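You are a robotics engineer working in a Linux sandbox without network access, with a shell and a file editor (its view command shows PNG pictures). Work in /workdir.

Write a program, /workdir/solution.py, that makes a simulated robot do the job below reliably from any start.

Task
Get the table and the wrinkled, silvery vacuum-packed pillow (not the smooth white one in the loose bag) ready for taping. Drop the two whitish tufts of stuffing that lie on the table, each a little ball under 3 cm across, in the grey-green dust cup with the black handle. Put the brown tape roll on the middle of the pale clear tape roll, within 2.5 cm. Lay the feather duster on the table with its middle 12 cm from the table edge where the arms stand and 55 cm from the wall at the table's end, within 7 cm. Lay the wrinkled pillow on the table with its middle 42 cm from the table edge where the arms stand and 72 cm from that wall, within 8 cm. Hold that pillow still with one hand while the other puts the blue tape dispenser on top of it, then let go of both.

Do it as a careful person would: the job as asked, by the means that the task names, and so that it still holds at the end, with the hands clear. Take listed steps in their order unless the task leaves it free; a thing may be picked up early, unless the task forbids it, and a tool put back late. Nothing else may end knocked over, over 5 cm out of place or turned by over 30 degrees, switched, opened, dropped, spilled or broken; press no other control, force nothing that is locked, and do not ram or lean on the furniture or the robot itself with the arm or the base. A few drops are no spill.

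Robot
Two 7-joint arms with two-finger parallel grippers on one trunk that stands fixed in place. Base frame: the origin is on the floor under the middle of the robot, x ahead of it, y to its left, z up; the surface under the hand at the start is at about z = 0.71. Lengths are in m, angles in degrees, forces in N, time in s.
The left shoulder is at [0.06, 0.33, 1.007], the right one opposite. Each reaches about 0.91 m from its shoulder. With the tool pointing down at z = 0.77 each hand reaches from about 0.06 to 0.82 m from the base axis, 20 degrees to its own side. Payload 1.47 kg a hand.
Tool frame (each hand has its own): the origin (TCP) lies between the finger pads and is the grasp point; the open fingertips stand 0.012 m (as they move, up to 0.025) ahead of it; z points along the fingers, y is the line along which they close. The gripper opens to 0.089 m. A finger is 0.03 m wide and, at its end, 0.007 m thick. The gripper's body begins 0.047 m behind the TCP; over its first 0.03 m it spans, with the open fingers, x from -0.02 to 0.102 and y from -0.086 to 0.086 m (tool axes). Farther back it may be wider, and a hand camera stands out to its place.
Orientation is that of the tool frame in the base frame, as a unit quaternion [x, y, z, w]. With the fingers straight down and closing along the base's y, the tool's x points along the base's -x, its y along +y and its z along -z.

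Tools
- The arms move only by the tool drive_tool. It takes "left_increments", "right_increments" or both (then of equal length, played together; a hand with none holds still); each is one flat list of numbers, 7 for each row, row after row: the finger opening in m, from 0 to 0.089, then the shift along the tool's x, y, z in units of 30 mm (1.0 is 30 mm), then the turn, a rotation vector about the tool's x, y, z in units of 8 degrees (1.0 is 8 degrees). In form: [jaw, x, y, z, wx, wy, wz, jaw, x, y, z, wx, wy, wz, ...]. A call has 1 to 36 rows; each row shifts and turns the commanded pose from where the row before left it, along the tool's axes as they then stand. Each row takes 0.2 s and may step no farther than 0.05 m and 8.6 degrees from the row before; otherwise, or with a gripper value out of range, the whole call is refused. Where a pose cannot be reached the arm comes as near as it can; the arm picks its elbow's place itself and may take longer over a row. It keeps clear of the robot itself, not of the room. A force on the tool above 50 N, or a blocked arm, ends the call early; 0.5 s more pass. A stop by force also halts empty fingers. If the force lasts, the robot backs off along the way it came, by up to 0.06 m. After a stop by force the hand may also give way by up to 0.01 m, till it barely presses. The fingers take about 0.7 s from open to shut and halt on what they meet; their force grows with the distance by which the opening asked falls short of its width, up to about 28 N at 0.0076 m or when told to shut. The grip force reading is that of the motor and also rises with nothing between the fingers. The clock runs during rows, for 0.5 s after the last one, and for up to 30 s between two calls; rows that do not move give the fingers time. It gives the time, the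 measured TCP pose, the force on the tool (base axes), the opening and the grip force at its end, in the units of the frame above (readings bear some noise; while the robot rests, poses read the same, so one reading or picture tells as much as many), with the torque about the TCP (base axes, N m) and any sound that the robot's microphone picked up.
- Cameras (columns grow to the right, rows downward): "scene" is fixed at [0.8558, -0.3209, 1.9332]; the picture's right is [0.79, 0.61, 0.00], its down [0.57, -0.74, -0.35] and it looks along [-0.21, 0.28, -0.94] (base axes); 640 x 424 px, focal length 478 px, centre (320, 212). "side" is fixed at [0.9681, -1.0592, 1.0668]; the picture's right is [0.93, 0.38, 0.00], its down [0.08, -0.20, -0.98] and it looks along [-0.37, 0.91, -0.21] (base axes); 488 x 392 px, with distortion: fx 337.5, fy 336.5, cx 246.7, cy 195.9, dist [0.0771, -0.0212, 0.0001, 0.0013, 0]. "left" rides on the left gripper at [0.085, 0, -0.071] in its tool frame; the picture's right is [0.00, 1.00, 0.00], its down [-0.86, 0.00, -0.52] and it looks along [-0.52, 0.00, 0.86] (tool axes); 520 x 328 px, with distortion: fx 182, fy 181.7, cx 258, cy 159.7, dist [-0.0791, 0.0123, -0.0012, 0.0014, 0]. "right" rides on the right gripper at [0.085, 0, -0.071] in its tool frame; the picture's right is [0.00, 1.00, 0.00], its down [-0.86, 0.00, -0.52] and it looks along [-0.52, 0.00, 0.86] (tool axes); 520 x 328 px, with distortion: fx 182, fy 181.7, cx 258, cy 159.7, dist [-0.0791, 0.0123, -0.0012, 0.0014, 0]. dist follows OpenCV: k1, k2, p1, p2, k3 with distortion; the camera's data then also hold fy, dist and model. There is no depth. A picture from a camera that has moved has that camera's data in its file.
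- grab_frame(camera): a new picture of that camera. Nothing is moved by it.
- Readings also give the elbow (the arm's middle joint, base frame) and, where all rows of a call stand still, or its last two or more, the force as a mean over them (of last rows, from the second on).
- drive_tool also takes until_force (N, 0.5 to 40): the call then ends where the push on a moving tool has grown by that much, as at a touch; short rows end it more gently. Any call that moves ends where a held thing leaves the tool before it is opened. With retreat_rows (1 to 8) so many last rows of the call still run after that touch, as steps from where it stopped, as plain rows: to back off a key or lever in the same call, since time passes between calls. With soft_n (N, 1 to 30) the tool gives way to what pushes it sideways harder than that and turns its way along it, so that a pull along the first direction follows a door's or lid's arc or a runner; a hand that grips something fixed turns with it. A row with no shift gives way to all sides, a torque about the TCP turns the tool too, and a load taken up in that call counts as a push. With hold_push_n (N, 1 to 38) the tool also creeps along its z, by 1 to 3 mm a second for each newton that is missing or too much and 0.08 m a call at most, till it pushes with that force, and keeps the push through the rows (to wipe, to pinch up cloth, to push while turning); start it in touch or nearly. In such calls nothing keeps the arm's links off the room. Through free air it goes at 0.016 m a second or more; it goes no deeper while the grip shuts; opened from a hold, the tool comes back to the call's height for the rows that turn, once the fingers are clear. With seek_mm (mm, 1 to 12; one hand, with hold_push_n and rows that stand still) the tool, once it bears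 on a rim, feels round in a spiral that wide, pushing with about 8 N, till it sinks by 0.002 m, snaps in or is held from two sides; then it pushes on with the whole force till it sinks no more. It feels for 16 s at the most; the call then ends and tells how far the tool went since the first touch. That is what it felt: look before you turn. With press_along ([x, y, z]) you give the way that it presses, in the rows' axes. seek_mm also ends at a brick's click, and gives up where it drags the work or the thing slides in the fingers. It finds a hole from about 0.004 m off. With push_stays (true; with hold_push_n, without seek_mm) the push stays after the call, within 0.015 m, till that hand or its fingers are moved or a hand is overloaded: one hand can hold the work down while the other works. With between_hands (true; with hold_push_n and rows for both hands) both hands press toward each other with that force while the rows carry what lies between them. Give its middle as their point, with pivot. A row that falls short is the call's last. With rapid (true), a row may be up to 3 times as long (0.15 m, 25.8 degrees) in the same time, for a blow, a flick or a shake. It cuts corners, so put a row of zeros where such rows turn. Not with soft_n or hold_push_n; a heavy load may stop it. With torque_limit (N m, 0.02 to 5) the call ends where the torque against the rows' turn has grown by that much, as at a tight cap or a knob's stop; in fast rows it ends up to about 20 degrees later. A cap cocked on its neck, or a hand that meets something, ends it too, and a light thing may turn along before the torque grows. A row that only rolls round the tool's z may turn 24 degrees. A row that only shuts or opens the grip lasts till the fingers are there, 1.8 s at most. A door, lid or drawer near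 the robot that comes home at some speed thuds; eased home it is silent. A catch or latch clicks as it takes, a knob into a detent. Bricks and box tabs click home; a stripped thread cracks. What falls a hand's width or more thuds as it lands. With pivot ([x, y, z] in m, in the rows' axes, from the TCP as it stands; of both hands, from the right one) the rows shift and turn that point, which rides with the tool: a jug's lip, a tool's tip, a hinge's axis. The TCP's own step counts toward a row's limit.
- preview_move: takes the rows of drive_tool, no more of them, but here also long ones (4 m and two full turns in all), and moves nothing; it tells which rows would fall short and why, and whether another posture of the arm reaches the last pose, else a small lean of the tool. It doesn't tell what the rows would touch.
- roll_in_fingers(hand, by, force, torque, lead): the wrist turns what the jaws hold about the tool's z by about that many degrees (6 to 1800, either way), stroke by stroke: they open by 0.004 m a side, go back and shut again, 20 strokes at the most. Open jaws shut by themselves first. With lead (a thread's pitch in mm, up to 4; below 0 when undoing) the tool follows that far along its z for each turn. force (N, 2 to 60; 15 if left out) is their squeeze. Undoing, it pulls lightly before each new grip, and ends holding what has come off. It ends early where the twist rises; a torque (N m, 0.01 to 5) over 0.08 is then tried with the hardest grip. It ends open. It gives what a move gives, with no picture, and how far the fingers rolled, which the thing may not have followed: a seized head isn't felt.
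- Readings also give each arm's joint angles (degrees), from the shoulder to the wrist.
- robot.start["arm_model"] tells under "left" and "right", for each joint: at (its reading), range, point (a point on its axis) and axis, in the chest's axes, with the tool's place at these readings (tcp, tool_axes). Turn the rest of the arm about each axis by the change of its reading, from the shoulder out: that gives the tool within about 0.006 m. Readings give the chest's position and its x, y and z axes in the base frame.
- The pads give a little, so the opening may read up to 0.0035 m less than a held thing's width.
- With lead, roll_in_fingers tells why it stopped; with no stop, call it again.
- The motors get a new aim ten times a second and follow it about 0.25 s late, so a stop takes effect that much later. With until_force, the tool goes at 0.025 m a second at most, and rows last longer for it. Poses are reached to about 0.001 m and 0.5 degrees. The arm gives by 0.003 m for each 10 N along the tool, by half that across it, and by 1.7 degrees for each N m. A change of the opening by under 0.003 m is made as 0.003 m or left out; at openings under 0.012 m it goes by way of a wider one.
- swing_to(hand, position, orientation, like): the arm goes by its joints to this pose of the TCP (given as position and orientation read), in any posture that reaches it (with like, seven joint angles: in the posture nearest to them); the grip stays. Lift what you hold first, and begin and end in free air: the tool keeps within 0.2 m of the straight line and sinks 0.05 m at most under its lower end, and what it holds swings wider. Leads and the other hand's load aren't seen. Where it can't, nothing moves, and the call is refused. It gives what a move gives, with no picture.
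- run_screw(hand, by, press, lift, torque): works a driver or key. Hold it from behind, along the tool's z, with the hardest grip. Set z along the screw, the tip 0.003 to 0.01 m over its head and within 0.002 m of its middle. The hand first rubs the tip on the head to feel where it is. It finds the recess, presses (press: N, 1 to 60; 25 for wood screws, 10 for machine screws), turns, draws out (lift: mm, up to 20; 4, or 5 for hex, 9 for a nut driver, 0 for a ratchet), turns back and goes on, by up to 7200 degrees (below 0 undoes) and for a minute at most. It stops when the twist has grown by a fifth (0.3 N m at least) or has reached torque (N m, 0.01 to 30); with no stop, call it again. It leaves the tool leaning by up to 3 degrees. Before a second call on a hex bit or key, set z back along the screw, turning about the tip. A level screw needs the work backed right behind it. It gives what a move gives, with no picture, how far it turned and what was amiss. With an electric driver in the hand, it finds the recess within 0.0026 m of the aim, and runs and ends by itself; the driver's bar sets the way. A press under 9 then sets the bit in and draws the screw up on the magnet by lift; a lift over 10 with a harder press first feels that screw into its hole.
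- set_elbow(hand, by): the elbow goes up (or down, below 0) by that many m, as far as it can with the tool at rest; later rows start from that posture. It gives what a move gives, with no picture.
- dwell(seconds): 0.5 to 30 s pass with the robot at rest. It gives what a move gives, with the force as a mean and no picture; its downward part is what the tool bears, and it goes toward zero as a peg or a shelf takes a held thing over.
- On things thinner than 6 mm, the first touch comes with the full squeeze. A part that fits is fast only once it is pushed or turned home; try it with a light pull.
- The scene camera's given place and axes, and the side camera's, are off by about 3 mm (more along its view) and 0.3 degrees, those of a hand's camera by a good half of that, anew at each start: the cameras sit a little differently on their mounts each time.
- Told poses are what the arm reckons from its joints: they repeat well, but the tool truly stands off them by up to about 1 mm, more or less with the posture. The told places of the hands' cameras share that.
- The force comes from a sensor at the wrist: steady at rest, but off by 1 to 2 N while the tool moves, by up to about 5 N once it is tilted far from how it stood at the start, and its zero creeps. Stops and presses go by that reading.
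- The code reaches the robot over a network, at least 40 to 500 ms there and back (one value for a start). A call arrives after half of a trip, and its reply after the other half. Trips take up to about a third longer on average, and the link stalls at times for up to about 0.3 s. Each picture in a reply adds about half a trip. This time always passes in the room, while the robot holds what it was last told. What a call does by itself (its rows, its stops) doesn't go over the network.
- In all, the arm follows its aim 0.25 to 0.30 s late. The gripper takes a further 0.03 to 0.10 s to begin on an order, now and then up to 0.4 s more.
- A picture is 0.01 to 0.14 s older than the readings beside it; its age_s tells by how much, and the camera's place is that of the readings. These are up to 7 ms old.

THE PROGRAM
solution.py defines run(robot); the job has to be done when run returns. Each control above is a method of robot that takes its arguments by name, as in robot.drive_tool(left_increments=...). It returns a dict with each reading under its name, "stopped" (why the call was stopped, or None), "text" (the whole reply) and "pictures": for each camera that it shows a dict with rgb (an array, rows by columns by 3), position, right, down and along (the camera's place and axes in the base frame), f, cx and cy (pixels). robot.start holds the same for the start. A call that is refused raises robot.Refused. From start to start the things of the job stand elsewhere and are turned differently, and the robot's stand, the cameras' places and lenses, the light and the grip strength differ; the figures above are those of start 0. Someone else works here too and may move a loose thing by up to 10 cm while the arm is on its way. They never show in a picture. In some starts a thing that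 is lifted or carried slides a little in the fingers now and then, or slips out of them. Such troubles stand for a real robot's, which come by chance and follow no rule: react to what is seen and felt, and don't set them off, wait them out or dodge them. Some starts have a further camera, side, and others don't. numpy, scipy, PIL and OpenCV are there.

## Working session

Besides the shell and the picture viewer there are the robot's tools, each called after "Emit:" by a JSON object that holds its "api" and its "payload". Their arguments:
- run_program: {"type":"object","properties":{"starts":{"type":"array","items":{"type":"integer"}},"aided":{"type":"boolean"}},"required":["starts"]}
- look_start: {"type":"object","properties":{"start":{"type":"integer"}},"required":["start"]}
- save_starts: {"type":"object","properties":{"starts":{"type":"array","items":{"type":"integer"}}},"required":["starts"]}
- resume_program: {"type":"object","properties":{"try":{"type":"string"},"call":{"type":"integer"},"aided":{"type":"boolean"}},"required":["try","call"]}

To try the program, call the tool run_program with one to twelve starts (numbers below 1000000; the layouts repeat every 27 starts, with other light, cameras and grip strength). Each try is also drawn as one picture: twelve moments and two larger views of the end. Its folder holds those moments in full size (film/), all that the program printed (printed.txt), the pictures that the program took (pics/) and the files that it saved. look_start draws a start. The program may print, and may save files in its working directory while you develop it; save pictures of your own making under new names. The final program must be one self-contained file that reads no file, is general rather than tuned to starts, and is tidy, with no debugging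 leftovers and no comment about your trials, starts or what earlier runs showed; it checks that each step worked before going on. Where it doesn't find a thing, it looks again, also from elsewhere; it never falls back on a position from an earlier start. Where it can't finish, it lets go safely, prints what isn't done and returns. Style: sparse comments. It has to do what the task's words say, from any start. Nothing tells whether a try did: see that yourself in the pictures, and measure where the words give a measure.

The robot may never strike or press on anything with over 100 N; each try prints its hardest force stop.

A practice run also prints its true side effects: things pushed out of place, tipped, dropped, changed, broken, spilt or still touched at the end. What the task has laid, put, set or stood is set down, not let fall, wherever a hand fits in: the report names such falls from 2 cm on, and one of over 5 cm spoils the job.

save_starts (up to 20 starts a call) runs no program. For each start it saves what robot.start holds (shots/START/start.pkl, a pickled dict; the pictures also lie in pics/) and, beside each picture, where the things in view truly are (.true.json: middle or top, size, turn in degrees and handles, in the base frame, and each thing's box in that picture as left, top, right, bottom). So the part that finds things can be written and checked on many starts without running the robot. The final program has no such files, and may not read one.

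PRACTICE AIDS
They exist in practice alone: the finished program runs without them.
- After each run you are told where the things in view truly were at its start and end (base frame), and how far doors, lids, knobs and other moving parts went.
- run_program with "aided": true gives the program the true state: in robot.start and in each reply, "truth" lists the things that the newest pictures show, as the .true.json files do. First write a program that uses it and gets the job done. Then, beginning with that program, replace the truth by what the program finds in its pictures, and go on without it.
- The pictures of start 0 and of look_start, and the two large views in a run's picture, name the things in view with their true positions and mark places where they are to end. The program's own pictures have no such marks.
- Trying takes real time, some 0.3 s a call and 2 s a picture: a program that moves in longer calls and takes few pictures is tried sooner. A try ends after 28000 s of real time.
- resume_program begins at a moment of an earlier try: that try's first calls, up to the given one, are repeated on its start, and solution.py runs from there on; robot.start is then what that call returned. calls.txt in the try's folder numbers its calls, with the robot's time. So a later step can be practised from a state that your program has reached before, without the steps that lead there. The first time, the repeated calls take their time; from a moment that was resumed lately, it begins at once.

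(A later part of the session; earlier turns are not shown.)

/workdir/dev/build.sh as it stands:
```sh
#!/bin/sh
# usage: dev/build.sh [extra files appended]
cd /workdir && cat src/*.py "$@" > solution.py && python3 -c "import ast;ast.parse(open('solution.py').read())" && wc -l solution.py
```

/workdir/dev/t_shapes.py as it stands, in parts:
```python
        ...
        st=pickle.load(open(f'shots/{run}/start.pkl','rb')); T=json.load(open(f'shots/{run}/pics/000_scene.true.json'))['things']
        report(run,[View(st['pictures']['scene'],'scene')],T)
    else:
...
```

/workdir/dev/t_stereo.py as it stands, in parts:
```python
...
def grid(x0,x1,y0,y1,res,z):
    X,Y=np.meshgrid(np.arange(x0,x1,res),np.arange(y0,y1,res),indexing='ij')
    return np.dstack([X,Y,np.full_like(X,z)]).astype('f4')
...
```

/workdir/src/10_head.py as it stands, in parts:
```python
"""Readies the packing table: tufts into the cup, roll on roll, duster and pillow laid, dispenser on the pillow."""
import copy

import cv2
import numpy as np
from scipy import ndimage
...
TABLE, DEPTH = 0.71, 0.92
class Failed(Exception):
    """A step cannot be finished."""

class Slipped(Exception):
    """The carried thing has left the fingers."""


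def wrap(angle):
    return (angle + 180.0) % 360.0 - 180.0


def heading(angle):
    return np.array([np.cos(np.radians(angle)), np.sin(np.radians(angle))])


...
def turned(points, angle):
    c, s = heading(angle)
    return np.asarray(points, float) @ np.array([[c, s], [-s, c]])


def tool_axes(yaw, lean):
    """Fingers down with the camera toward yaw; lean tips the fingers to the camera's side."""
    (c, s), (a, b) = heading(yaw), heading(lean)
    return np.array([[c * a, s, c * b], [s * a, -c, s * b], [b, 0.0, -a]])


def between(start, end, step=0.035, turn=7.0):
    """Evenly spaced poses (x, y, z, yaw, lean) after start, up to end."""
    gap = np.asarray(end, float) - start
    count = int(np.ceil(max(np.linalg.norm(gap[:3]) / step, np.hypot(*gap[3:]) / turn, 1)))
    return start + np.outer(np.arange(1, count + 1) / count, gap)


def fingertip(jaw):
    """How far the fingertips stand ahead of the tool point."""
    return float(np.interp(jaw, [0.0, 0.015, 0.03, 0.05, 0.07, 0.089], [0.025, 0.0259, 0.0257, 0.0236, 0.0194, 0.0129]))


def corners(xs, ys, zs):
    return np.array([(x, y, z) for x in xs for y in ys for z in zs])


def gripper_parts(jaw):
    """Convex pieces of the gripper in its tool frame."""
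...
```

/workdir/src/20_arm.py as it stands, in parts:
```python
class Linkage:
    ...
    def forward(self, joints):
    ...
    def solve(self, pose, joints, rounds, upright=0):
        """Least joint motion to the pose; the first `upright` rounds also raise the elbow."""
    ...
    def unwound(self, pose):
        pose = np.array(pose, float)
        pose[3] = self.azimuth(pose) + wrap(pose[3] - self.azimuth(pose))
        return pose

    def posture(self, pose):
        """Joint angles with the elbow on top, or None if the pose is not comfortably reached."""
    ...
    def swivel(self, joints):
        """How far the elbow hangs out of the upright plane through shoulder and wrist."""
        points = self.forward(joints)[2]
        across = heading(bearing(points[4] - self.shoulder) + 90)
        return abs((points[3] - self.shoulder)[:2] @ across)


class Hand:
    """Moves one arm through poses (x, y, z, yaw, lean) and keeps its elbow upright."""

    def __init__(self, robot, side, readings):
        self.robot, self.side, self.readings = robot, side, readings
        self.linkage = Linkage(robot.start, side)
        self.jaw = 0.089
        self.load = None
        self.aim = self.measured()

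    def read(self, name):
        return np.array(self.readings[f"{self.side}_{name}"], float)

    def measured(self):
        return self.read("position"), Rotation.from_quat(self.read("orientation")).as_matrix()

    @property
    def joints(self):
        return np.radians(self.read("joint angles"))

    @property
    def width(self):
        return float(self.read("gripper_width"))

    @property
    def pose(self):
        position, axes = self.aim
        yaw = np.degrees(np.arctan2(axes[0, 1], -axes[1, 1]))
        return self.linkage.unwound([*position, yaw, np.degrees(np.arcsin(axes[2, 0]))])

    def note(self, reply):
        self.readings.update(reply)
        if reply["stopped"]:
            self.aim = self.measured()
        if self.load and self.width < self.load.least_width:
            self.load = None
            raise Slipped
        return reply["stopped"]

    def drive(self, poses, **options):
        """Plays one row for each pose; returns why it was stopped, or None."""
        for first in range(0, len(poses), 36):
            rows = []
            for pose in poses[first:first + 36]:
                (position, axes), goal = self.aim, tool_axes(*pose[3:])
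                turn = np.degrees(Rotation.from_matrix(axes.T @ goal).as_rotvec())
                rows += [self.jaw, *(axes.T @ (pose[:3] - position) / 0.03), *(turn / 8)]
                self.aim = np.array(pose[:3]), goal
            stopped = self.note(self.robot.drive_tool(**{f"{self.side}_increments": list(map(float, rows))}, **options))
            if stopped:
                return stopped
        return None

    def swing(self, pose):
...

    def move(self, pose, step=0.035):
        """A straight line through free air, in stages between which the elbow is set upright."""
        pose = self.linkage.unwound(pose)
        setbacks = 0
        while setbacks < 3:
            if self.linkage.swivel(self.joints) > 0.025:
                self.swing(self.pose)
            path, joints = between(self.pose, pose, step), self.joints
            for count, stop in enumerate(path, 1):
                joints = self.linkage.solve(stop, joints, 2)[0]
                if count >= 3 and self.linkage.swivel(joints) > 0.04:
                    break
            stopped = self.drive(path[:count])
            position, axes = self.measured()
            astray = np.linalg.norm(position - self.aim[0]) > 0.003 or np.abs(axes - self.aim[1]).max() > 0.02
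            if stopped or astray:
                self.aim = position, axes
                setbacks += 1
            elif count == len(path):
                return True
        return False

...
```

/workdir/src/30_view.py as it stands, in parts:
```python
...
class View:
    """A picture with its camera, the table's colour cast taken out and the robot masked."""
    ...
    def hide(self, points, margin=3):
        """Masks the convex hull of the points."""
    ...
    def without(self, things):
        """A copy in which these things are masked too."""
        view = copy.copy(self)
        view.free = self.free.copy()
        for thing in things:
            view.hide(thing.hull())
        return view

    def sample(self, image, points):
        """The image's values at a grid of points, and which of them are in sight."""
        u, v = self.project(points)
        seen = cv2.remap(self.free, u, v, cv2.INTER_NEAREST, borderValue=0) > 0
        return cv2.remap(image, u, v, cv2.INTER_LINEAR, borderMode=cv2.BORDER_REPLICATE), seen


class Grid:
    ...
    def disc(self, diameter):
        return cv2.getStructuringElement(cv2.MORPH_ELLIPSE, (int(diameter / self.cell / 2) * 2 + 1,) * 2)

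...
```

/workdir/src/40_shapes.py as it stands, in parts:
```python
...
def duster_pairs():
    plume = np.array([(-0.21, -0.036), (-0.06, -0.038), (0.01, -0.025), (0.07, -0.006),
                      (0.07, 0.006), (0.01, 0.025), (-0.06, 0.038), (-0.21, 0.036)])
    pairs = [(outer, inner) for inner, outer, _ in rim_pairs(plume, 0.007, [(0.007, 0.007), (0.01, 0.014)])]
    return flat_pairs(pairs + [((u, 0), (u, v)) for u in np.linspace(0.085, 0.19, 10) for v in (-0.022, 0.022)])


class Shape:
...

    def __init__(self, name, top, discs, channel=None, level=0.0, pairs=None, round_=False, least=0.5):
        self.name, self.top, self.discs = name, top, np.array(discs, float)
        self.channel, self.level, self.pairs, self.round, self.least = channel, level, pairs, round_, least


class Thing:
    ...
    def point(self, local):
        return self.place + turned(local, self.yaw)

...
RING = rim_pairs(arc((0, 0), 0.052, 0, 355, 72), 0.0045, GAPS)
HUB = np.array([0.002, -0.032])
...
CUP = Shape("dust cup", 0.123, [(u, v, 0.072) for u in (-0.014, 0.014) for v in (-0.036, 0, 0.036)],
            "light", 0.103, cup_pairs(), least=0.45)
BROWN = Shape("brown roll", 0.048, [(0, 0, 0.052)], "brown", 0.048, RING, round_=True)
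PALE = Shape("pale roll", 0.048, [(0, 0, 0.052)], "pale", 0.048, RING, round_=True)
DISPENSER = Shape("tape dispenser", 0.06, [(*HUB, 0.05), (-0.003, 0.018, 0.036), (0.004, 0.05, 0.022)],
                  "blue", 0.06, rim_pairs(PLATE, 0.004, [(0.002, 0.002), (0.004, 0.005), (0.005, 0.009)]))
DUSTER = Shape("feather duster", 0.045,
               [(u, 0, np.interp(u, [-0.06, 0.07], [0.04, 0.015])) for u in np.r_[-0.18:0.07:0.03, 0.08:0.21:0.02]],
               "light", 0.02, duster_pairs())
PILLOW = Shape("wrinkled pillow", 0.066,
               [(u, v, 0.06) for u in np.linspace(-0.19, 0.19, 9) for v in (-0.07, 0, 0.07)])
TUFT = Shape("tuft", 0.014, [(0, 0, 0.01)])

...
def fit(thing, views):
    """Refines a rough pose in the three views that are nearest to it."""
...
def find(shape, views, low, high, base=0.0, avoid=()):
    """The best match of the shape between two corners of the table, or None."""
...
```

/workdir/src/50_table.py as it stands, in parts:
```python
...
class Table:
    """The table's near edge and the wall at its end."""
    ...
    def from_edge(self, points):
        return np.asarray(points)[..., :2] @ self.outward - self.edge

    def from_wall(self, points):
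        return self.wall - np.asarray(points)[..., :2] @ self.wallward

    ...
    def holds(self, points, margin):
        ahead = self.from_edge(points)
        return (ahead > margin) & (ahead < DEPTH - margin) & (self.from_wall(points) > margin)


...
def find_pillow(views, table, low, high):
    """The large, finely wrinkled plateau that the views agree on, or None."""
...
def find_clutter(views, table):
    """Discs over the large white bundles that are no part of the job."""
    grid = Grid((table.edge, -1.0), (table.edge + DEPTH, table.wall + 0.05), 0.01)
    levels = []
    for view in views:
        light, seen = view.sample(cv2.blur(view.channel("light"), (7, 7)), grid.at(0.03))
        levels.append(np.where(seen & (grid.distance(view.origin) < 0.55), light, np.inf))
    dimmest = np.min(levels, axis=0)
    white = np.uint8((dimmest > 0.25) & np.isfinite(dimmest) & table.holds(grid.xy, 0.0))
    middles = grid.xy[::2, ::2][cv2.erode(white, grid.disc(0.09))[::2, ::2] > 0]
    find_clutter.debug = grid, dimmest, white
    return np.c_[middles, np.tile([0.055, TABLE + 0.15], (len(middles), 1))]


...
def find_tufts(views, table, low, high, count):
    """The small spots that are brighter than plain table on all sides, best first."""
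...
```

```bash
cd /workdir && python3 - <<'E'
s=open('src/10_head.py').read()
s=s.replace('''class Slipped(Exception):
    """The carried thing has left the fingers."""
''','''class Slipped(Failed):
    """The carried thing has left the fingers."""

    def __init__(self, thing):
        super().__init__(f"the {thing.shape.name} slipped out of the fingers")
        self.thing = thing
''')
s=s.replace('''def fingertip(jaw):''','''def polyline(poses, step):
    return np.concatenate([poses[:1], *(between(a, b, step, 200 * step) for a, b in zip(poses, poses[1:]))])


def raised(pose, by):
    return np.asarray(pose, float) + [0, 0, by, 0, 0]


def fingertip(jaw):''')
s+='''

@functools.cache
def gripper_points(jaw):
    """Points all over the gripper and its camera, in the tool frame."""
    parts = gripper_parts(jaw) + [corners((0.02, 0.104), (-0.03, 0.03), (-0.1, -0.047))]
    return np.unique(np.concatenate([((part[:, None] + part) / 2).reshape(-1, 3) for part in parts]), axis=0)


def tool_height(tips, lean):
    """The tool point's height that puts the lowest edge of the shut fingers this far over the table."""
    return TABLE + tips + 0.026 * np.cos(np.radians(lean)) + 0.016 * np.sin(np.radians(abs(lean)))
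'''
s=s.replace('import copy\n','import copy\nimport functools\nimport itertools\n')
open('src/10_head.py','w').write(s)

s=open('src/20_arm.py').read()
a=s.index('class Hand:')
s=s[:a]+'''class Load:
    """A thing in the fingers; it stays level as long as the hand keeps its lean."""

    def __init__(self, thing, pose):
        self.shape, self.lean = thing.shape, pose[4]
        self.offset, self.turn = turned(thing.place - pose[:2], -pose[3]), thing.yaw - pose[3]
        self.drop = pose[2] - thing.base

    def thing(self, pose):
        return Thing(self.shape, pose[:2] + turned(self.offset, pose[3]), pose[3] + self.turn, pose[2] - self.drop)

    def pose(self, place, yaw, base):
        """The hand's pose that brings the thing there."""
        return np.array([*(place - turned(self.offset, yaw - self.turn)), self.drop + base, yaw - self.turn, self.lean])


'''+s[a:]
a=s.index('    def note(self, reply)')
s=s[:a]+'''    @property
    def upward_force(self):
        return self.read("force")[2]

    def parts(self):
        """Convex pieces of the gripper and the forearm as they stand."""
        position, axes = self.measured()
        elbow, wrist = self.linkage.forward(self.joints)[2][[3, 5]]
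        block = corners(*[(-0.06, 0.06)] * 3)
        return ([position + part @ axes.T for part in gripper_parts(self.width)],
                [np.r_[wrist + block, end + block] for end in (elbow, position - 0.1 * axes[:, 2])])

    def note(self, reply):
        self.readings.update(reply)
        if reply["stopped"]:
            self.aim = self.measured()
        if self.load and self.width < self.load.shape.grip[0]:
            thing, self.load = self.load.thing(self.pose), None
            raise Slipped(thing)
        return reply["stopped"]

'''+s[s.index('    def drive(self'):s.index('    def move(self')]+'''    def rest(self, rows=3):
        for _ in range(3):
            if not self.drive([self.pose] * rows):
                break

    def set_jaw(self, opening):
        self.jaw = opening
        self.rest(4)
        return self.width

    def move(self, *poses, step=0.035):
        """Straight lines through free air, in stages between which the elbow is set upright."""
        path = polyline([self.pose, *map(self.linkage.unwound, poses)], step)[1:]
        setbacks = 0
        while len(path):
            if self.linkage.swivel(self.joints) > 0.025:
                self.swing(self.pose)
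            joints = self.joints
            for count, pose in enumerate(path, 1):
                joints = self.linkage.solve(pose, joints, 2)[0]
                if count >= 3 and self.linkage.swivel(joints) > 0.04:
                    break
            stopped = self.drive(path[:count])
            position, axes = self.measured()
            if not stopped and np.linalg.norm(position - self.aim[0]) < 0.004 and np.abs(axes - self.aim[1]).max() < 0.03:
                path = path[count:]
                continue
            self.aim, setbacks = (position, axes), setbacks + 1
            self.rest()
            if setbacks > 2:
                raise Failed(f"the {self.side} arm does not get there: {stopped or 'out of reach'}")
            nearest = np.argmin(np.linalg.norm((path[:count] - self.pose) * [1, 1, 1, 0.002, 0.002], axis=1))
            path = np.r_[between(self.pose, path[nearest], step), path[nearest + 1:]]

    def lower(self, height, force, step=0.004):
        """Goes straight down to a height; True if it touches something on the way."""
        free = self.upward_force
        for _ in range(4):
            goal = raised(self.pose, height - self.pose[2])
            if not self.drive(between(self.pose, goal, step), until_force=force):
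                return False
            self.rest()
            if self.upward_force > free + 0.6:
                break
        return True
'''
open('src/20_arm.py','w').write(s)

s=open('src/40_shapes.py').read()
s=s.replace('''    def __init__(self, name, top, discs, channel=None, level=0.0, pairs=None, round_=False, least=0.5):
        self.name, self.top, self.discs = name, top, np.array(discs, float)
        self.channel, self.level, self.pairs, self.round, self.least = channel, level, pairs, round_, least
''','''    def __init__(self, name, top, discs, channel=None, level=0.0, pairs=None, least=0.5, grip=None, jaw=None):
        self.name, self.top, self.discs = name, top, np.array(discs, float)
        self.channel, self.level, self.pairs, self.least = channel, level, pairs, least
        self.grip, self.jaw = grip, jaw
        self.round = len(discs) == 1
''')
s=s.replace('''"brown", 0.048, RING, round_=True)''','''"brown", 0.048, RING, grip=(0.008, 0.026), jaw=0.042)''').replace('''"pale", 0.048, RING, round_=True)''','''"pale", 0.048, RING)''')
s=s.replace('''[(0.002, 0.002), (0.004, 0.005), (0.005, 0.009)]))''','''[(0.002, 0.002), (0.004, 0.005), (0.005, 0.009)]),
                  grip=(0.005, 0.022), jaw=0.038)''')
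s=s.replace('''"light", 0.02, duster_pairs())''','''"light", 0.02, duster_pairs(), least=0.55, grip=(0.008, 0.06), jaw=0.085)''')
s=s.replace('''               [(u, v, 0.06) for u in np.linspace(-0.19, 0.19, 9) for v in (-0.07, 0, 0.07)])''','''               [(u, v * (1 - 0.3 * (u > 0.15)), 0.06) for u in np.linspace(-0.19, 0.19, 9) for v in (-0.07, 0, 0.07)]
               + [(u, -0.045, 0.02) for u in (0.26, 0.285, 0.31)])''')
s=s.replace('''[(0, 0, 0.01)])''','''[(0, 0, 0.01)], least=0.35, grip=(0.003, 0.022), jaw=0.05)''')
open('src/40_shapes.py','w').write(s)
s=open('src/50_table.py').read()
s=s.replace("    find_clutter.debug = grid, dimmest, white\n","").replace("grid.xy[::2, ::2][cv2.erode(white, grid.disc(0.09))[::2, ::2] > 0]","grid.xy[::3, ::3][cv2.erode(white, grid.disc(0.09))[::3, ::3] > 0]")
open('src/50_table.py','w').write(s)
E
cat > src/60_room.py <<'E'


def hanging(thing):
    """A thing as rows of x, y, radius and the height of its underside."""
    return np.c_[thing.discs()[:, :3], np.full(len(thing.shape.discs), TABLE + thing.base)]


def hand_body(pose, jaw, load=None):
    points = pose[:3] + gripper_points(jaw) @ tool_axes(*pose[3:]).T
    body = np.c_[points[:, :2], np.zeros(len(points)), points[:, 2]]
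    return np.r_[body, hanging(load.thing(pose))] if load else body


def gaps(body, discs):
    """Sideways and upward room between each part of a body and each disc near it."""
    discs = discs[np.linalg.norm(discs[:, :2] - body[:, :2].mean(0), axis=1) < 0.6]
    sideways = np.hypot(body[:, :1] - discs[:, 0], body[:, 1:2] - discs[:, 1]) - body[:, 2:3] - discs[:, 2]
    return sideways, body[:, 3:] - discs[:, 3]


def clearance(body, discs):
    return float(np.maximum(*gaps(body, discs)).min(initial=1.0))


def spread(needs, path, slope):
    """The least profile along a path that meets each need and changes no faster than the slope."""
    steps = np.linalg.norm(np.diff(path, axis=0) * [1, 1, 0, 0.002, 0], axis=1)
    run = np.r_[0, np.cumsum(steps)]
    return np.maximum((np.asarray(needs) - slope * np.abs(run[:, None] - run)).max(1), 0)


def offsets(radius, step):
    ticks = np.arange(-int(radius / step), int(radius / step) + 1) * step
    return [np.array(pair) for pair in itertools.product(ticks, ticks) if np.hypot(*pair) <= radius + 1e-6]


class Room:
    """Where everything is, and ways for a hand that keep clear of it."""

    def __init__(self, table, clutter, things):
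        self.table, self.clutter, self.things = table, clutter, things
        self.tufts = []

    def obstacles(self, *spared):
        things = [thing for thing in [*self.things.values(), *self.tufts] if thing.shape not in spared]
        return np.concatenate([self.clutter, *(thing.discs() for thing in things)])

    def wall_room(self, pose, body):
        wrist = pose[:3] - np.outer([0.12, 0.28], tool_axes(*pose[3:])[:, 2])
        return min((self.table.from_wall(body) - body[:, 2]).min(), self.table.from_wall(wrist).min() - 0.065)

    def reaches(self, hand, pose):
        joints = hand.linkage.posture(pose)
        return joints is not None and self.table.from_wall(hand.linkage.forward(joints)[2][3]) > 0.15

    def choose(self, hand, options, jaw, obstacles, load=None, hover=0.07):
        """Of options (cost, pose, ...), the cheapest with room around it that the hand reaches: (room, pose)."""
        rated = []
        for cost, pose, *_ in options:
            pose = hand.linkage.unwound(pose)
            twist = abs(pose[3] - hand.linkage.azimuth(pose))
            if twist < 145:
                body = hand_body(pose, jaw, load)
                room = min(clearance(body, obstacles), self.wall_room(pose, body))
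                rated.append((cost + 3 * max(0.03 - room, 0) + 0.01 * (twist / 145) ** 4, room, pose))
        for _, room, pose in sorted(rated, key=lambda entry: entry[0]):
            if room > 0 and self.reaches(hand, pose) and self.reaches(hand, raised(pose, hover)):
                return room, pose
        return -1.0, None

    def route(self, hand, goal, margin):
        """Poses up to the goal that keep off the wall and the shoulder and rise only over what is in the way."""
        ends = hand.pose, hand.linkage.unwound(goal)
        path, shoulder = polyline(ends, 0.02), hand.linkage.shoulder[:2]
        spokes = path[:, :2] - shoulder
        radii = np.linalg.norm(spokes, axis=1, keepdims=True)
        path[:, :2] = shoulder + spokes / radii * np.maximum(radii, min(0.28, radii[0, 0], radii[-1, 0]))
        rooms = np.array([self.wall_room(pose, hand_body(pose, hand.jaw, hand.load)) for pose in path])
        path[:, :2] -= np.outer(spread(min(0.03, rooms[0], rooms[-1]) - rooms, path, 1.0), self.table.wallward)
        path, obstacles, needs = polyline([ends[0], *path, ends[1]], 0.021), self.obstacles(), []
        for pose in path:
            sideways, upward = gaps(hand_body(pose, hand.jaw, hand.load), obstacles)
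            needs.append((margin - upward[sideways < margin]).max(initial=0))
        path[:, 2] += spread(needs, path, 1.5)
        return thinned([ends[0], *path, ends[1]])


def thinned(poses):
    """The corners of a path, without its first pose."""
    points = np.array(poses) * [1, 1, 1, 0.002, 0.002]
    chord = points[-1] - points[0]
    along = np.clip((points - points[0]) @ chord / (chord @ chord + 1e-12), 0, 1)
    off = np.linalg.norm(points - points[0] - np.outer(along, chord), axis=1)
    if off.max() < 0.002:
        return [poses[-1]]
    return thinned(poses[:off.argmax() + 1]) + thinned(poses[off.argmax():])


def wall_grips(thing, centre, radius, angles, tips):
    """Poses with one finger inside a ring and one outside."""
    return [(abs(lean) / 1500 + cost,
             [*(thing.point(centre) + radius * heading(angle)), tool_height(thing.base + tips, lean), angle + side, lean])
            for angle, cost in angles for side in (-90, 90) for lean in (0, 10, -10, 20)]


def grips(thing):
    """Ways (cost, pose) to take hold of a thing."""
    if thing.shape is BROWN:
        return wall_grips(thing, (0, 0), 0.043, [(angle, 0) for angle in range(0, 360, 15)], 0.012)
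    if thing.shape is DISPENSER:
        # This part of the hub is away from the brake lever and the blade.
        return wall_grips(thing, HUB, 0.039, [(thing.yaw + a, abs(a + 15) / 3000) for a in range(-60, 1, 15)], 0.024)
    if thing.shape is DUSTER:
        return [(lean / 1500 + abs(u + 0.08) / 5, [*thing.point((u, 0)), tool_height(thing.base + 0.004, lean), thing.yaw + side, lean])
                for u in (-0.05, -0.08, -0.11, -0.14, -0.17) for side in (0, 180) for lean in (0, 10, 20, 28, 36, 44)]
    return [(lean / 1500 + glare(yaw), [*thing.place, tool_height(thing.base + 0.0005, lean), yaw, lean])
            for yaw in range(0, 360, 15) for lean in (0, 12, 24, 36)]


def glare(yaw):
    """The cost of looking back toward the lamp."""
    return 0.02 * max(heading(yaw + 20)[0], 0)


def vantages(hand, point, height):
    """Poses (cost, pose) with the camera about over a point."""
    azimuth = hand.linkage.azimuth(point)
    return [(back / 3 + abs(turn) / 9000 + lean / 3000,
             [*(point - back * heading(azimuth) - 0.05 * heading(azimuth + turn)), height, azimuth + turn, lean])
            for back in (0, 0.06, 0.12, 0.2) for turn in (0, -60, 60, -120, 120) for lean in (10, 22, 35)]
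E
cat > src/70_job.py <<'E'


DUSTER_GOAL, PILLOW_GOAL = (0.12, 0.55), (0.42, 0.72)
PARKED = {"left": (0.38, 0.33, 1.03, 0, 10), "right": (0.38, -0.40, 1.03, 0, 10)}
SURVEY = {
    "right": [(0.36, -0.08, 0.96, 140, 12), (0.34, -0.30, 0.96, 110, 10), (0.32, -0.56, 0.96, 75, 10),
              (0.44, -0.52, 0.95, 0, 15), (0.61, -0.55, 0.95, 0, 22), (0.62, -0.32, 0.95, 0, 22),
              (0.80, -0.30, 0.96, 0, 35), (0.79, -0.08, 0.96, 0, 35), (0.61, -0.10, 0.95, 0, 22),
              (0.44, -0.10, 0.95, 0, 15), (0.44, -0.31, 0.95, 0, 15)],
    "left": [(0.40, 0.33, 0.95, 0, 10), (0.40, 0.11, 0.95, 0, 10), (0.61, 0.11, 0.95, 0, 22),
             (0.80, 0.12, 0.96, 0, 35), (0.83, 0.33, 0.98, 0, 35), (0.62, 0.33, 0.96, 0, 22)],
}
AREA = (0.2, -0.75), (1.05, 0.72)


def distance(a, b):
    return float(np.linalg.norm(np.asarray(a)[:2] - np.asarray(b)[:2]))


class Worker:
    """Looks, picks up and puts down, and keeps the room up to date."""

    def __init__(self, robot):
        self.robot, self.room = robot, None
        readings = dict(robot.start)
        self.left, self.right = Hand(robot, "left", readings), Hand(robot, "right", readings)
        self.hands = self.right, self.left

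    def look(self, hand):
        view = View(self.robot.grab_frame(camera=hand.side)["pictures"][hand.side], hand.side)
        for each in self.hands:
            gripper, arm = each.parts()
            for part in gripper + ([] if each is hand else arm):
                view.hide(part)
        return view

    def travel(self, hand, pose):
        if hand.load:
            hand.move(*self.room.route(hand, pose, 0.022), step=0.025)
        else:
            hand.move(*self.room.route(hand, pose, 0.05 if distance(pose, hand.pose) > 0.04 else 0.01))

    def park(self, hand):
        if distance(hand.pose, PARKED[hand.side]) > 0.01 or hand.pose[2] < 1.0:
            hand.move(raised(hand.pose, max(0.9 - hand.pose[2], 0)))
            self.travel(hand, np.array(PARKED[hand.side]))

    def use(self, hand):
        self.park(self.left if hand is self.right else self.right)
        return hand

    def sweep(self):
        """Pictures of the whole table from both hands."""
        views = []
        for hand in self.hands:
            hand.jaw = 0.02
            for pose in SURVEY[hand.side]:
                hand.move(np.array(pose))
                views.append(self.look(hand))
            hand.move(np.array(PARKED[hand.side]))
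        return views

    def survey(self):
        for hand in self.hands:
            hand.set_jaw(0.02)
            first = raised(SURVEY[hand.side][0], 0.06)
            if not hand.swing(first):
                hand.move(first)
        views, things = [], {}
        for _ in range(2):
            views = self.sweep()
            for shape in (CUP, BROWN, DISPENSER, PALE, DUSTER):
                things[shape] = find(shape, views, *AREA, avoid=[t for t in things.values() if t and t.shape is not shape])
            views = [view.without(filter(None, things.values())) for view in views]
            table = Table(views)
            things[PILLOW] = find_pillow(views, table, *AREA)
            if all(things.values()):
                break
        things = {shape: thing for shape, thing in things.items() if thing}
        views = [view.without(things.values()) for view in views]
        self.room = Room(table, find_clutter(views, table), things)
        self.note_tufts(views)

    def note_tufts(self, views):
        table = self.room.table
        spots = find_tufts(views, table, (table.edge, -0.7), (0.88, 0.3), 8)
        self.room.tufts = [spot for spot in spots if spot.score > 0.25]

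    def known(self, shape):
        return self.room.things.get(shape) or self.locate(shape)

    def search(self, thing, views, reach=0.13):
        """The thing in these views, near where it was."""
        others = [other for other in self.room.things.values()
                  if other.shape in (BROWN, DISPENSER) and thing.shape is PALE]
        return find(thing.shape, views, thing.place - reach, thing.place + reach, thing.base, others)

    def observe(self, hand, wanted=None):
        """Looks with one hand, notes what has moved, and returns the wanted thing if it is seen."""
        view, things, found = self.look(hand), self.room.things, None
        if hand.load and hand.load.shape is not TUFT:
            held = fit(hand.load.thing(hand.pose), [view])
            if held.score > held.shape.least:
                hand.load = Load(held, hand.pose)
            view = view.without([hand.load.thing(hand.pose)])
        stacked = BROWN in things and things[BROWN].base > 0.02
        for shape, thing in list(things.items()):
            if shape is PILLOW or (shape is PALE and stacked):
                continue
            outline = np.c_[thing.point(shape.pairs[:, 0]), np.full(len(shape.pairs), TABLE + thing.base + shape.level)]
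            plain = view.sample(view.free, outline[None])[1].mean() > 0.75 and distance(view.origin, thing.place) < 0.22
            seen = self.search(thing, [view]) if plain or shape is wanted else None
            if seen and (shape is wanted or seen.score > shape.least + 0.15):
                things[shape] = seen
                found = seen if shape is wanted else found
        self.view = view
        return found

    def hand_for(self, point):
        return self.use(self.left if point[1] > -0.1 else self.right)

    def look_over(self, hand, point, height=0.95):
        pose = self.room.choose(hand, vantages(hand, np.asarray(point), height), hand.jaw, self.room.obstacles(), hover=0)[1]
        if pose is not None:
            self.travel(hand, pose)
        return self.look(hand)

    def locate(self, shape):
        """Finds a thing anew: from around its last place, then from all over the table."""
        last = self.room.things.get(shape)
        bases = {0.0, {BROWN: PALE.top, DISPENSER: 0.058, DUSTER: 0.058}.get(shape, 0.0)}

        def best(views, low, high):
            others = [self.room.things[other] for other in (BROWN, DISPENSER) if shape is PALE and other in self.room.things]
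            found = [find(shape, views, low, high, base, others) for base in bases]
            return max(filter(None, found), key=lambda thing: thing.score, default=None)

        thing, views = None, []
        if last:
            hand = self.hand_for(last.place)
            for shift in [(0, 0), (-0.08, -0.08), (0.08, -0.08), (0, 0.1)]:
                views.append(self.look_over(hand, last.place + shift))
                thing = best(views, last.place - 0.2, last.place + 0.2) if len(views) > 1 else None
                if thing:
                    break
        if not thing:
            for hand in self.hands:
                self.park(hand)
            thing = best(self.sweep(), *AREA)
        if not thing:
            raise Failed(f"the {shape.name} was not found")
        self.room.things[shape] = thing
        return thing

    def locate_pillow(self):
        things, last = self.room.things, self.room.things.get(PILLOW)
        others = [thing for thing in things.values() if thing is not last and thing.base < 0.03]
        pillow, views = None, []
        if last:
            hand = self.use(self.right)
            for spots in [(-0.13, 0.06), (-0.13, -0.06), (0.13, -0.06), (0.13, 0.06)], [(0, 0.14), (-0.25, 0), (0, -0.14)]:
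                views += [self.look_over(hand, last.point(spot), 0.98).without(others) for spot in spots]
                pillow = find_pillow(views, self.room.table, last.place - (0.32, 0.42), last.place + (0.32, 0.42))
                if pillow:
                    break
        if not pillow:
            for hand in self.hands:
                self.park(hand)
            pillow = find_pillow([view.without(others) for view in self.sweep()], self.room.table, *AREA)
        if not pillow:
            raise Failed("the wrinkled pillow was not found")
        things[PILLOW] = pillow
        return pillow

    def grip_pose(self, hand, thing):
        pose = self.room.choose(hand, grips(thing), thing.shape.jaw, self.grip_obstacles(thing))[1]
        if pose is None:
            raise Failed(f"there is no room to take the {thing.shape.name}")
        return pose

    def grip_obstacles(self, thing):
        beneath = {BROWN: PALE}.get(thing.shape, PILLOW) if thing.base > 0.02 else None
        return self.room.obstacles(thing.shape, beneath)

    def take(self, hand, thing, pose):
        """Goes down from right above a thing, grips it and lifts it a little."""
        shape, above = thing.shape, hand.pose[2]
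        hand.move(raised(pose, above - pose[2]))
        if hand.lower(pose[2], 4) and hand.pose[2] > pose[2] + 0.006:
            hand.move(raised(hand.pose, above - hand.pose[2]))
            raise Failed(f"the fingers met something on their way down to the {shape.name}")
        if not shape.grip[0] < hand.set_jaw(0.0) < shape.grip[1]:
            hand.set_jaw(shape.jaw)
            hand.move(raised(hand.pose, above - hand.pose[2]))
            raise Failed(f"the fingers did not close on the {shape.name}")
        hand.load = Load(thing, hand.pose)
        self.room.things.pop(shape, None)
        hand.move(raised(hand.pose, 0.022), step=0.008)

    def pick(self, hand, shape):
        thing = self.known(shape)
        self.use(hand)
        for _ in range(5):
            pose = self.grip_pose(hand, thing)
            hand.jaw = shape.jaw
            self.travel(hand, raised(pose, TABLE + thing.base + shape.top + 0.065 - pose[2]))
            seen = self.observe(hand, shape)
            if seen and distance(seen.place, thing.place) < 0.015 and (shape.round or abs(wrap(seen.yaw - thing.yaw)) < 12):
                held = Load(thing, pose)
                return self.take(hand, seen, held.pose(seen.place, thing.yaw if shape.round else seen.yaw, seen.base))
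            thing = seen or self.locate(shape)
            self.use(hand)
        raise Failed(f"the {shape.name} could not be placed in the picture")

    def release(self, hand):
        thing, hand.load = hand.load.thing(hand.pose), None
        hand.set_jaw(thing.shape.jaw)
        hand.move(raised(hand.pose, thing.shape.top + 0.02), step=0.012)
        return thing

    def put(self, hand, pose):
        """Lowers the load from right above until it rests, and lets go."""
        base = hand.load.thing(pose).base
        hand.move(raised(pose, 0.02), step=0.02)
        hand.rest()
        if not hand.lower(pose[2] - 0.014, 2.5, step=0.0025):
            hand.move(raised(pose, 0.03), step=0.012)
            raise Failed(f"nothing bears the {hand.load.shape.name} there")
        thing = self.release(hand)
        thing.base = base
        self.room.things[thing.shape] = thing

    def free_pose(self, hand, keep_out):
        """A pose that sets the load down on free table near the hand."""
        load, table = hand.load, self.room.table
        here = load.thing(hand.pose)
        options = []
        for shift in offsets(0.4, 0.04):
            for turn in (0, -45, 45, -90, 90):
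                thing = Thing(load.shape, here.place + shift, here.yaw + turn)
                if table.holds(thing.discs(), 0.06).all() and clearance(hanging(thing), keep_out) > 0.02:
                    room = clearance(hanging(thing), np.r_[keep_out, self.room.obstacles()])
                    options.append((np.hypot(*shift) / 8 + abs(turn) / 9000 + max(0.06 - room, 0), load.pose(thing.place, thing.yaw, 0)))
        options.sort(key=lambda option: option[0])
        return self.room.choose(hand, options[:200], load.shape.jaw, self.room.obstacles(), load)[1]

    def set_aside(self, hand, keep_out=np.zeros((0, 4))):
        for _ in range(3):
            pose = self.free_pose(hand, keep_out)
            if pose is None:
                break
            self.travel(hand, raised(pose, 0.025))
            self.observe(hand)
            if clearance(hand_body(pose, hand.jaw, hand.load), self.room.obstacles()) > 0:
                return self.put(hand, pose)
        raise Failed(f"there is no free place for the {hand.load.shape.name}")

    def recover(self, trouble):
        """Gets both hands empty and clear after a step went wrong."""
        if isinstance(trouble, Slipped) and trouble.thing.shape is not TUFT:
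            trouble.thing.base = 0.0
            self.room.things[trouble.thing.shape] = trouble.thing
        for hand in self.hands:
            if hand.load:
                self.set_aside(hand)
        for hand in self.hands:
            if hand.jaw == 0:
                hand.set_jaw(0.04)
            hand.move(raised(hand.pose, max(0.9 - hand.pose[2], 0)), step=0.02)
        if isinstance(trouble, Slipped) and trouble.thing.shape is not TUFT:
            self.locate(trouble.thing.shape)
E
cat > src/80_steps.py <<'E'


class Job(Worker):
    """The steps of the task; each raises Failed unless it has seen that it worked."""

    def __init__(self, robot):
        super().__init__(robot)
        self.tufts_left, self.false_tufts = 2, []

    def spot_tuft(self, views, place, reach):
        views = [view.without(self.room.things.values()) for view in views]
        spots = find_tufts(views, self.room.table, place - reach - 0.02, place + reach + 0.02, 4)
        spots = [spot for spot in spots if spot.score > TUFT.least and distance(spot.place, place) < reach
                 and all(distance(spot.place, false) > 0.015 for false in self.false_tufts)]
        return max(spots, key=lambda spot: spot.score + 0.3 * (distance(spot.place, place) < 0.02), default=None)

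    def pick_tuft(self, hand, tuft):
        """Takes a close look at a likely spot and picks the tuft up if there is one."""
        for _ in range(3):
            pose = self.grip_pose(hand, tuft)
            hand.jaw = TUFT.jaw
            self.travel(hand, raised(pose, 0.085))
            self.observe(hand)
            seen = self.spot_tuft([self.view], tuft.place, 0.12)
            if not seen:
                return False
            self.room.tufts = [other for other in self.room.tufts if distance(other.place, seen.place) > 0.02]
            if distance(seen.place, tuft.place) < 0.02:
                try:
                    self.take(hand, seen, np.r_[seen.place, pose[2:]])
                    return True
                except Slipped:
                    raise
                except Failed:
                    if self.spot_tuft([self.look(hand)], seen.place, 0.008):
                        self.false_tufts.append(seen.place)
                        return False
            tuft = seen
        return False

    def drop_tuft(self, hand):
        cup = self.known(CUP)
        for _ in range(4):
            # The open half of the cup is split by its handle.
            options = [(abs(turn) / 3000 + abs(lean) / 1000, [*cup.point((u, -0.047)), TABLE + 0.116, cup.yaw + side + turn, lean])
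                       for u in (-0.04, 0.04) for side in (0, 180) for turn in (0, -20, 20) for lean in (0, -8, 8)]
            pose = self.room.choose(hand, options, 0.03, self.room.obstacles(CUP, TUFT))[1]
            if pose is None:
                raise Failed("the dust cup's opening is out of reach")
            self.travel(hand, raised(pose, 0.08))
            seen = self.observe(hand, CUP)
            if seen and distance(seen.place, cup.place) < 0.02 and abs(wrap(seen.yaw - cup.yaw)) < 12:
                pose = Load(cup, pose).pose(seen.place, seen.yaw, 0)
                hand.move(raised(pose, 0.08), raised(pose, 0.045), step=0.02)
                if not hand.lower(pose[2], 3):
                    hand.rest()
                    hand.load = None
                    hand.set_jaw(0.032)
                    self.tufts_left -= 1
                    return hand.move(raised(pose, 0.08), step=0.015)
                hand.move(raised(pose, 0.08), step=0.015)
            cup = seen or self.locate(CUP)
        raise Failed("the fingers do not get into the dust cup")

    def drop_tufts(self):
        hand = self.use(self.right)
        for again in range(3):
            while self.tufts_left and self.room.tufts:
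                try:
                    if self.pick_tuft(hand, self.room.tufts.pop(0)):
                        self.drop_tuft(hand)
                except Slipped as slip:
                    hand.move(raised(hand.pose, max(0.9 - hand.pose[2], 0)))
                    self.room.tufts.insert(0, Thing(TUFT, slip.thing.place))
            if not self.tufts_left:
                self.room.tufts = []
                return
            spots = [(x + 0.04 * again, y + 0.05 * again) for k, x in enumerate((0.26, 0.46, 0.66))
                     for y in (-0.56, -0.36, -0.16, 0.04)[::(-1) ** k]]
            self.note_tufts([self.look_over(hand, spot, 0.92).without(self.room.things.values()) for spot in spots])
        raise Failed("a tuft was not found")

    def stacked(self):
        brown, pale = self.locate(BROWN), self.known(PALE)
        return brown.base > 0.02 and distance(brown.place, pale.place) < 0.015

    def stack_rolls(self):
        hand = self.left
        if self.known(BROWN).base > 0.02 and self.stacked():
            return
        self.known(PALE)
        self.pick(hand, BROWN)
        for standoff in (0.05, 0.05, 0.1, 0.1, 0.14):
            pale, load = self.room.things[PALE], hand.load
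            turn = load.turn + hand.pose[3]
            options = [(abs(by) / 12000, load.pose(pale.place, turn + by, PALE.top)) for by in range(-180, 180, 15)]
            pose = self.room.choose(hand, options, BROWN.jaw, self.room.obstacles(PALE), load)[1]
            if pose is None:
                raise Failed("there is no room over the pale roll")
            # From a little behind, the held roll does not hide the other.
            options = [(standoff - back, raised(pose, 0.025) - [*(back * heading(pose[3])), 0, 0, 0])
                       for back in (standoff, standoff / 2, 0)]
            self.travel(hand, self.room.choose(hand, options, BROWN.jaw, np.zeros((0, 4)), load, hover=0)[1])
            seen = self.observe(hand, PALE)
            if seen and distance(seen.place, pale.place) < 0.02:
                pose = hand.load.pose(seen.place, pose[3] + hand.load.turn, PALE.top)
                self.travel(hand, raised(pose, 0.025))
                self.put(hand, pose)
                if not self.stacked():
                    raise Failed("the brown roll is not on the middle of the pale one")
                return
        self.set_aside(hand)
        self.locate(PALE)
        raise Failed("the pale roll was not seen")

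    def pillow_track(self, obstacles, reach):
        """The best place for the pillow near its goal, the room on its way there, and the discs that it sweeps."""
        pillow, goal = self.room.things[PILLOW], self.room.table.spot(*PILLOW_GOAL)
        rated = []
        for shift in offsets(reach, 0.01):
            stages = [Thing(PILLOW, place, pillow.yaw) for place in np.linspace(pillow.place, goal + shift, 6)[1:]]
            room = min(clearance(hanging(stage), obstacles) for stage in stages)
            rated.append((np.hypot(*shift) + 3 * max(0.025 - room, 0), room, stages))
        _, room, stages = min(rated, key=lambda entry: entry[0])
        return stages[-1].place, room, np.concatenate([stage.discs() for stage in stages])

    def duster_places(self, reach):
        """Ways (cost, duster) to lie near its goal, wholly on the table and clear of the pillow's place."""
        table = self.room.table
        pillow = self.pillow_track(self.room.obstacles(PILLOW, DUSTER, DISPENSER), 0.05)[2] if PILLOW in self.room.things else np.zeros((0, 4))
        for shift, yaw in itertools.product(offsets(reach, 0.0125), range(0, 360, 10)):
            duster = Thing(DUSTER, table.spot(*DUSTER_GOAL) + shift, yaw)
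            discs = hanging(duster)
            if (table.from_edge(discs) - discs[:, 2]).min() > 0.005 and clearance(discs, pillow) > 0.02:
                yield np.hypot(*shift) + abs(heading(yaw) @ table.outward) / 100, duster

    def clear_the_way(self):
        """Moves the dispenser aside if it stands where the duster or the pillow has to go."""
        things, hand = self.room.things, self.left
        if DISPENSER not in things or PILLOW not in things or things[DISPENSER].base > 0.02:
            return
        others = self.room.obstacles(DUSTER, PILLOW)
        places = sorted(self.duster_places(0.026), key=lambda place: place[0])
        duster_fits = any(clearance(hanging(duster), others) > 0.03 for _, duster in places)
        discs = things[DISPENSER].discs()
        if (duster_fits or self.lies_right(DUSTER)) and self.pillow_track(discs, 0.021)[1] > 0.02:
            return
        keep_out = np.concatenate([self.pillow_track(self.room.obstacles(PILLOW, DUSTER, DISPENSER), 0.05)[2],
                                   *(duster.discs() for _, duster in places[:4])])
        self.pick(hand, DISPENSER)
        self.set_aside(hand, keep_out)

    def lies_right(self, shape):
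        goal, within = {DUSTER: (DUSTER_GOAL, 0.058), PILLOW: (PILLOW_GOAL, 0.062)}[shape]
        thing = self.room.things.get(shape)
        return bool(thing) and thing.base < 0.02 and distance(thing.place, self.room.table.spot(*goal)) < within

    def lay_duster(self):
        hand = self.left
        if self.lies_right(DUSTER):
            return
        self.clear_the_way()
        self.pick(hand, DUSTER)
        self.observe(hand)
        for _ in range(3):
            load = hand.load
            options = [(cost, load.pose(duster.place, duster.yaw, 0)) for cost, duster in self.duster_places(0.051)]
            pose = self.room.choose(hand, options, DUSTER.jaw, self.room.obstacles(), load)[1]
            if pose is None:
                break
            duster = load.thing(pose)
            self.travel(hand, raised(pose, 0.09))
            self.observe(hand)
            pose = hand.load.pose(duster.place, duster.yaw, 0)
            if clearance(hand_body(pose, DUSTER.jaw, hand.load), self.room.obstacles()) > 0.003:
                self.put(hand, pose)
                self.locate(DUSTER)
                if not self.lies_right(DUSTER):
                    raise Failed("the feather duster is off its place")
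                return
        raise Failed("there is no room for the feather duster")

    def press_pillow(self, hand, pose, force):
        """Comes down on the pillow from above and presses it with about that force."""
        self.travel(hand, raised(pose, 0.06))
        hand.move(raised(pose, 0.025), step=0.02)
        hand.rest()
        free = hand.upward_force
        if not hand.lower(pose[2] - 0.025, 2):
            raise Failed("the fingers did not meet the pillow")
        for _ in range(12):
            if hand.upward_force > free + force:
                break
            hand.drive([raised(hand.pose, -0.0012)] * 3)

    def pillow_poses(self, spots, jaw):
        return [(cost + lean / 1500 + abs(turn) / 6000,
                 [*spot, tool_height(0.062, lean) - 0.026 + fingertip(jaw), self.right.linkage.azimuth(spot) + turn, lean])
                for cost, spot in spots for turn in (0, -20, 20) for lean in (0, 12, 24, 36)]

    def lay_pillow(self):
        hand, jaw = self.right, 0.08
        for _ in range(5):
            pillow = self.locate_pillow()
            self.clear_the_way()
            place = self.pillow_track(self.room.obstacles(PILLOW), 0.05)[0]
            if distance(pillow.place, place) < 0.02 and self.lies_right(PILLOW):
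                return
            # Drawn by a point ahead of its middle, the pillow follows without turning.
            pull = place - pillow.place
            spots = [(abs(ahead - 0.04) / 3, pillow.place + ahead * pull / np.linalg.norm(pull)) for ahead in (0.02, 0.04, 0.06)]
            options = [option for option in self.pillow_poses(spots, jaw)
                       if self.room.reaches(hand, np.add(option[1], [*pull, 0, 0, 0]))]
            pose = self.room.choose(self.use(hand), options, jaw, self.room.obstacles(PILLOW))[1]
            if pose is None:
                raise Failed("the wrinkled pillow is out of reach")
            hand.jaw = jaw
            self.press_pillow(hand, pose, 5)
            hand.drive(between(hand.pose, hand.pose + [*pull, 0, 0, 0], 0.012))
            pillow.place = place
            hand.move(raised(hand.pose, 0.08), step=0.02)
        if not self.lies_right(PILLOW):
            raise Failed("the wrinkled pillow is off its place")

    def on_pillow(self):
        dispenser, pillow = self.locate(DISPENSER), self.room.things[PILLOW]
        along, across = np.abs(turned(dispenser.place - pillow.place, -pillow.yaw))
        return dispenser.base > 0.02 and along < 0.17 and across < 0.07

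    def load_pillow(self):
        holder, hand = self.right, self.left
        if self.known(DISPENSER).base > 0.02 and self.on_pillow():
            return
        pillow = self.room.things.get(PILLOW) or self.locate_pillow()
        self.pick(hand, DISPENSER)
        self.observe(hand)
        spots = [(abs(u + 0.16), pillow.point((u, 0))) for u in (-0.15, -0.16, -0.17)]
        pose = self.room.choose(holder, self.pillow_poses(spots, 0.03), 0.03, self.room.obstacles(PILLOW))[1]
        if pose is None:
            raise Failed("the wrinkled pillow is out of reach")
        holder.jaw = 0.03
        self.press_pillow(holder, pose, 5)
        holder.set_jaw(0.0)
        load = hand.load
        options = [(abs(by) / 12000 + np.hypot(u - 0.03, v), load.pose(pillow.point((u, v)), hand.pose[3] + load.turn + by, 0.061))
                   for by in range(-180, 180, 15) for u in (0.03, 0.06) for v in (0, 0.02)]
        obstacles = np.r_[self.room.obstacles(PILLOW), [[*holder.pose[:2], 0.085, 2.0]]]
        pose = self.room.choose(hand, options, DISPENSER.jaw, obstacles, load)[1]
        if pose is None:
            raise Failed("there is no room over the pillow")
        self.travel(hand, raised(pose, 0.028))
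        self.put(hand, pose)
        holder.set_jaw(0.03)
        holder.move(raised(holder.pose, 0.02), step=0.004)
        self.park(holder)
        if not self.on_pillow():
            raise Failed("the tape dispenser is not on the pillow")

    def attempt(self, step, tries=4):
        """Runs a step until it has worked; returns the last trouble, or None."""
        trouble = None
        for _ in range(tries):
            try:
                if trouble:
                    self.recover(trouble)
                step()
                return None
            except (Failed, self.robot.Refused) as error:
                print(f"{step.__name__}: {error}")
                trouble = error
        return trouble


def run(robot):
    job = Job(robot)
    job.survey()
    for step in (job.drop_tufts, job.stack_rolls, job.lay_duster, job.lay_pillow, job.load_pillow):
        trouble = job.attempt(step)
        if trouble:
            print(f"Not done: {step.__name__} ({trouble})")
    for hand in job.hands:
        job.park(hand)
E
dev/build.sh
```

```text
1390 solution.py
```

```bash
cd /workdir && wc -l src/*.py && cat > dev/trace.py <<'E'


# ---- dev tracing ----
import json as _json, time as _time, traceback as _tb
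_L = open('log.txt', 'w'); _S = {'depth': 0, 'R': None, 'truth': {}, 'n': 0, 'shots': []}
def _f(x):
    if isinstance(x, Thing):
        s = f"<{x.shape.name.split()[-1] if x.shape not in (BROWN, PALE) else x.shape.name.split()[0]} {x.place[0]:.3f},{x.place[1]:.3f} y{x.yaw:.0f} b{x.base:.3f} s{x.score:.2f}"
        T = _S['truth'].get(x.shape)
        if T:
            t = min(T, key=lambda t: distance(t['centre'], x.place))
            s += f" e{distance(t['centre'], x.place) * 1000:.0f}"
        return s + '>'
    if isinstance(x, Shape): return x.name
    if isinstance(x, Hand): return x.side[0].upper()
    if isinstance(x, np.ndarray) and x.size < 8: return '[' + ' '.join(f'{v:.3f}' if abs(v) < 2 else f'{v:.0f}' for v in x.ravel()) + ']'
    if isinstance(x, (list, tuple)) and len(x) < 9: return '(' + ' '.join(map(_f, x)) + ')'
    if isinstance(x, (float, np.floating)): return f'{x:.3f}'
    if isinstance(x, (int, bool, str, type(None), np.bool_, Exception)): return str(x)
    return '.'
def _log(s):
    _L.write(f"{_S['R']['time']:6.1f} #{_S['n']} " + ' ' * _S['depth'] + s + '\n'); _L.flush()
def _wrap(cls, name, enter=False):
    fn = getattr(cls, name)
    def w(self, *a, **k):
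        args = ' '.join(map(_f, ([self] if cls is Hand else []) + list(a)))
        if enter: _log(f'> {name} {args}')
        _S['depth'] += 1
        try: r = fn(self, *a, **k)
        except Exception as e:
            _S['depth'] -= 1; _log(f'! {name} {args}: {type(e).__name__} {e}'); raise
        _S['depth'] -= 1
        extra = f' z{self.pose[2]:.4f} F{self.upward_force:.1f} w{self.width:.4f}' if cls is Hand else ''
        if name == 'observe' and a[0].load: extra = ' held ' + _f(a[0].load.thing(a[0].pose))
        if not enter or r is not None: _log(f'{name} {"" if enter else args} -> {_f(r)}{extra}')
        return r
    w.__name__ = name
    setattr(cls, name, w)
for _n in 'lower set_jaw'.split(): _wrap(Hand, _n)
for _n in 'observe locate locate_pillow grip_pose'.split(): _wrap(Worker, _n)
for _n in 'pick take put set_aside recover'.split(): _wrap(Worker, _n, True)
for _n in 'spot_tuft'.split(): _wrap(Job, _n)
for _n in 'drop_tufts pick_tuft drop_tuft stack_rolls lay_duster lay_pillow load_pillow press_pillow'.split(): _wrap(Job, _n, True)
def _truth(T):
    g = lambda n: [t for t in T if t['name'] == n and 'moves' not in t]
    for sh, n in [(CUP, 'dust cup'), (BROWN, 'packing tape roll'), (PALE, 'packing tape roll'), (DISPENSER, 'tape dispenser'), (DUSTER, 'feather duster'), (PILLOW, 'vacuum-packed pillow'), (TUFT, 'stuffing tuft')]:
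        _S['truth'][sh] = g(n)
class _Proxy:
    def __init__(self, robot): self._r = robot; self.start = robot.start; self.Refused = robot.Refused
    def __getattr__(self, name):
        fn = getattr(self._r, name)
        def call(**k):
            try: r = fn(**k)
            except self.Refused as e:
                _log(f'REFUSED {name} {e}'); raise
            finally: _S['n'] += 1
            if name == 'grab_frame':
                if r.get('truth'): _truth(r['truth'])
                _S['shots'].append({'n': _S['n'], 'cam': k['camera'], 'truth': r.get('truth'), **{q: v for q, v in _S['R'].items() if q.startswith(('left_', 'right_'))}})
            elif r.get('stopped') and not ('until_force' in k and 'as much as' in r['stopped']): _log(f'STOP {name} {r["stopped"][:150]}')
            if r.get('sound') or 'hear' in r.get('text', '') or 'thud' in r.get('text', ''): _log('SOUND ' + str(r.get('sound') or [l for l in r['text'].split('\n') if 'hear' in l or 'thud' in l]))
            return r
        return call
_init, _survey, _run = Worker.__init__, Worker.survey, run
def _init2(self, robot):
    _init(self, robot); _S['R'] = self.left.readings; _S['job'] = self
def _survey2(self):
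    _survey(self)
    _S['truth'] = {}; _truth([t for s in _S['shots'] for t in s['truth'] or []])
    _log('survey ' + ' '.join(map(_f, self.room.things.values())) + ' goals ' + _f(self.room.table.spot(.12, .55)) + _f(self.room.table.spot(.42, .72)))
    _log('tufts ' + _f(self.room.tufts))
Worker.__init__, Worker.survey = _init2, _survey2
def run(robot):
    t0 = _time.process_time()
    try: _run(_Proxy(robot))
    except Exception:
        _log(_tb.format_exc()); raise
    finally:
        _log(f'cpu {_time.process_time() - t0:.0f}')
        _json.dump({'truth': robot.start.get('truth'), 'shots': _S['shots']}, open('log.json', 'w'))
E
dev/build.sh dev/trace.py && python3 -c "
exec(open('solution.py').read())" && rm -f log.txt
```

```text
   94 src/10_head.py
  204 src/20_arm.py
  138 src/30_view.py
  164 src/40_shapes.py
  107 src/50_table.py
  130 src/60_room.py
  271 src/70_job.py
  282 src/80_steps.py
 1390 total
1470 solution.py
```

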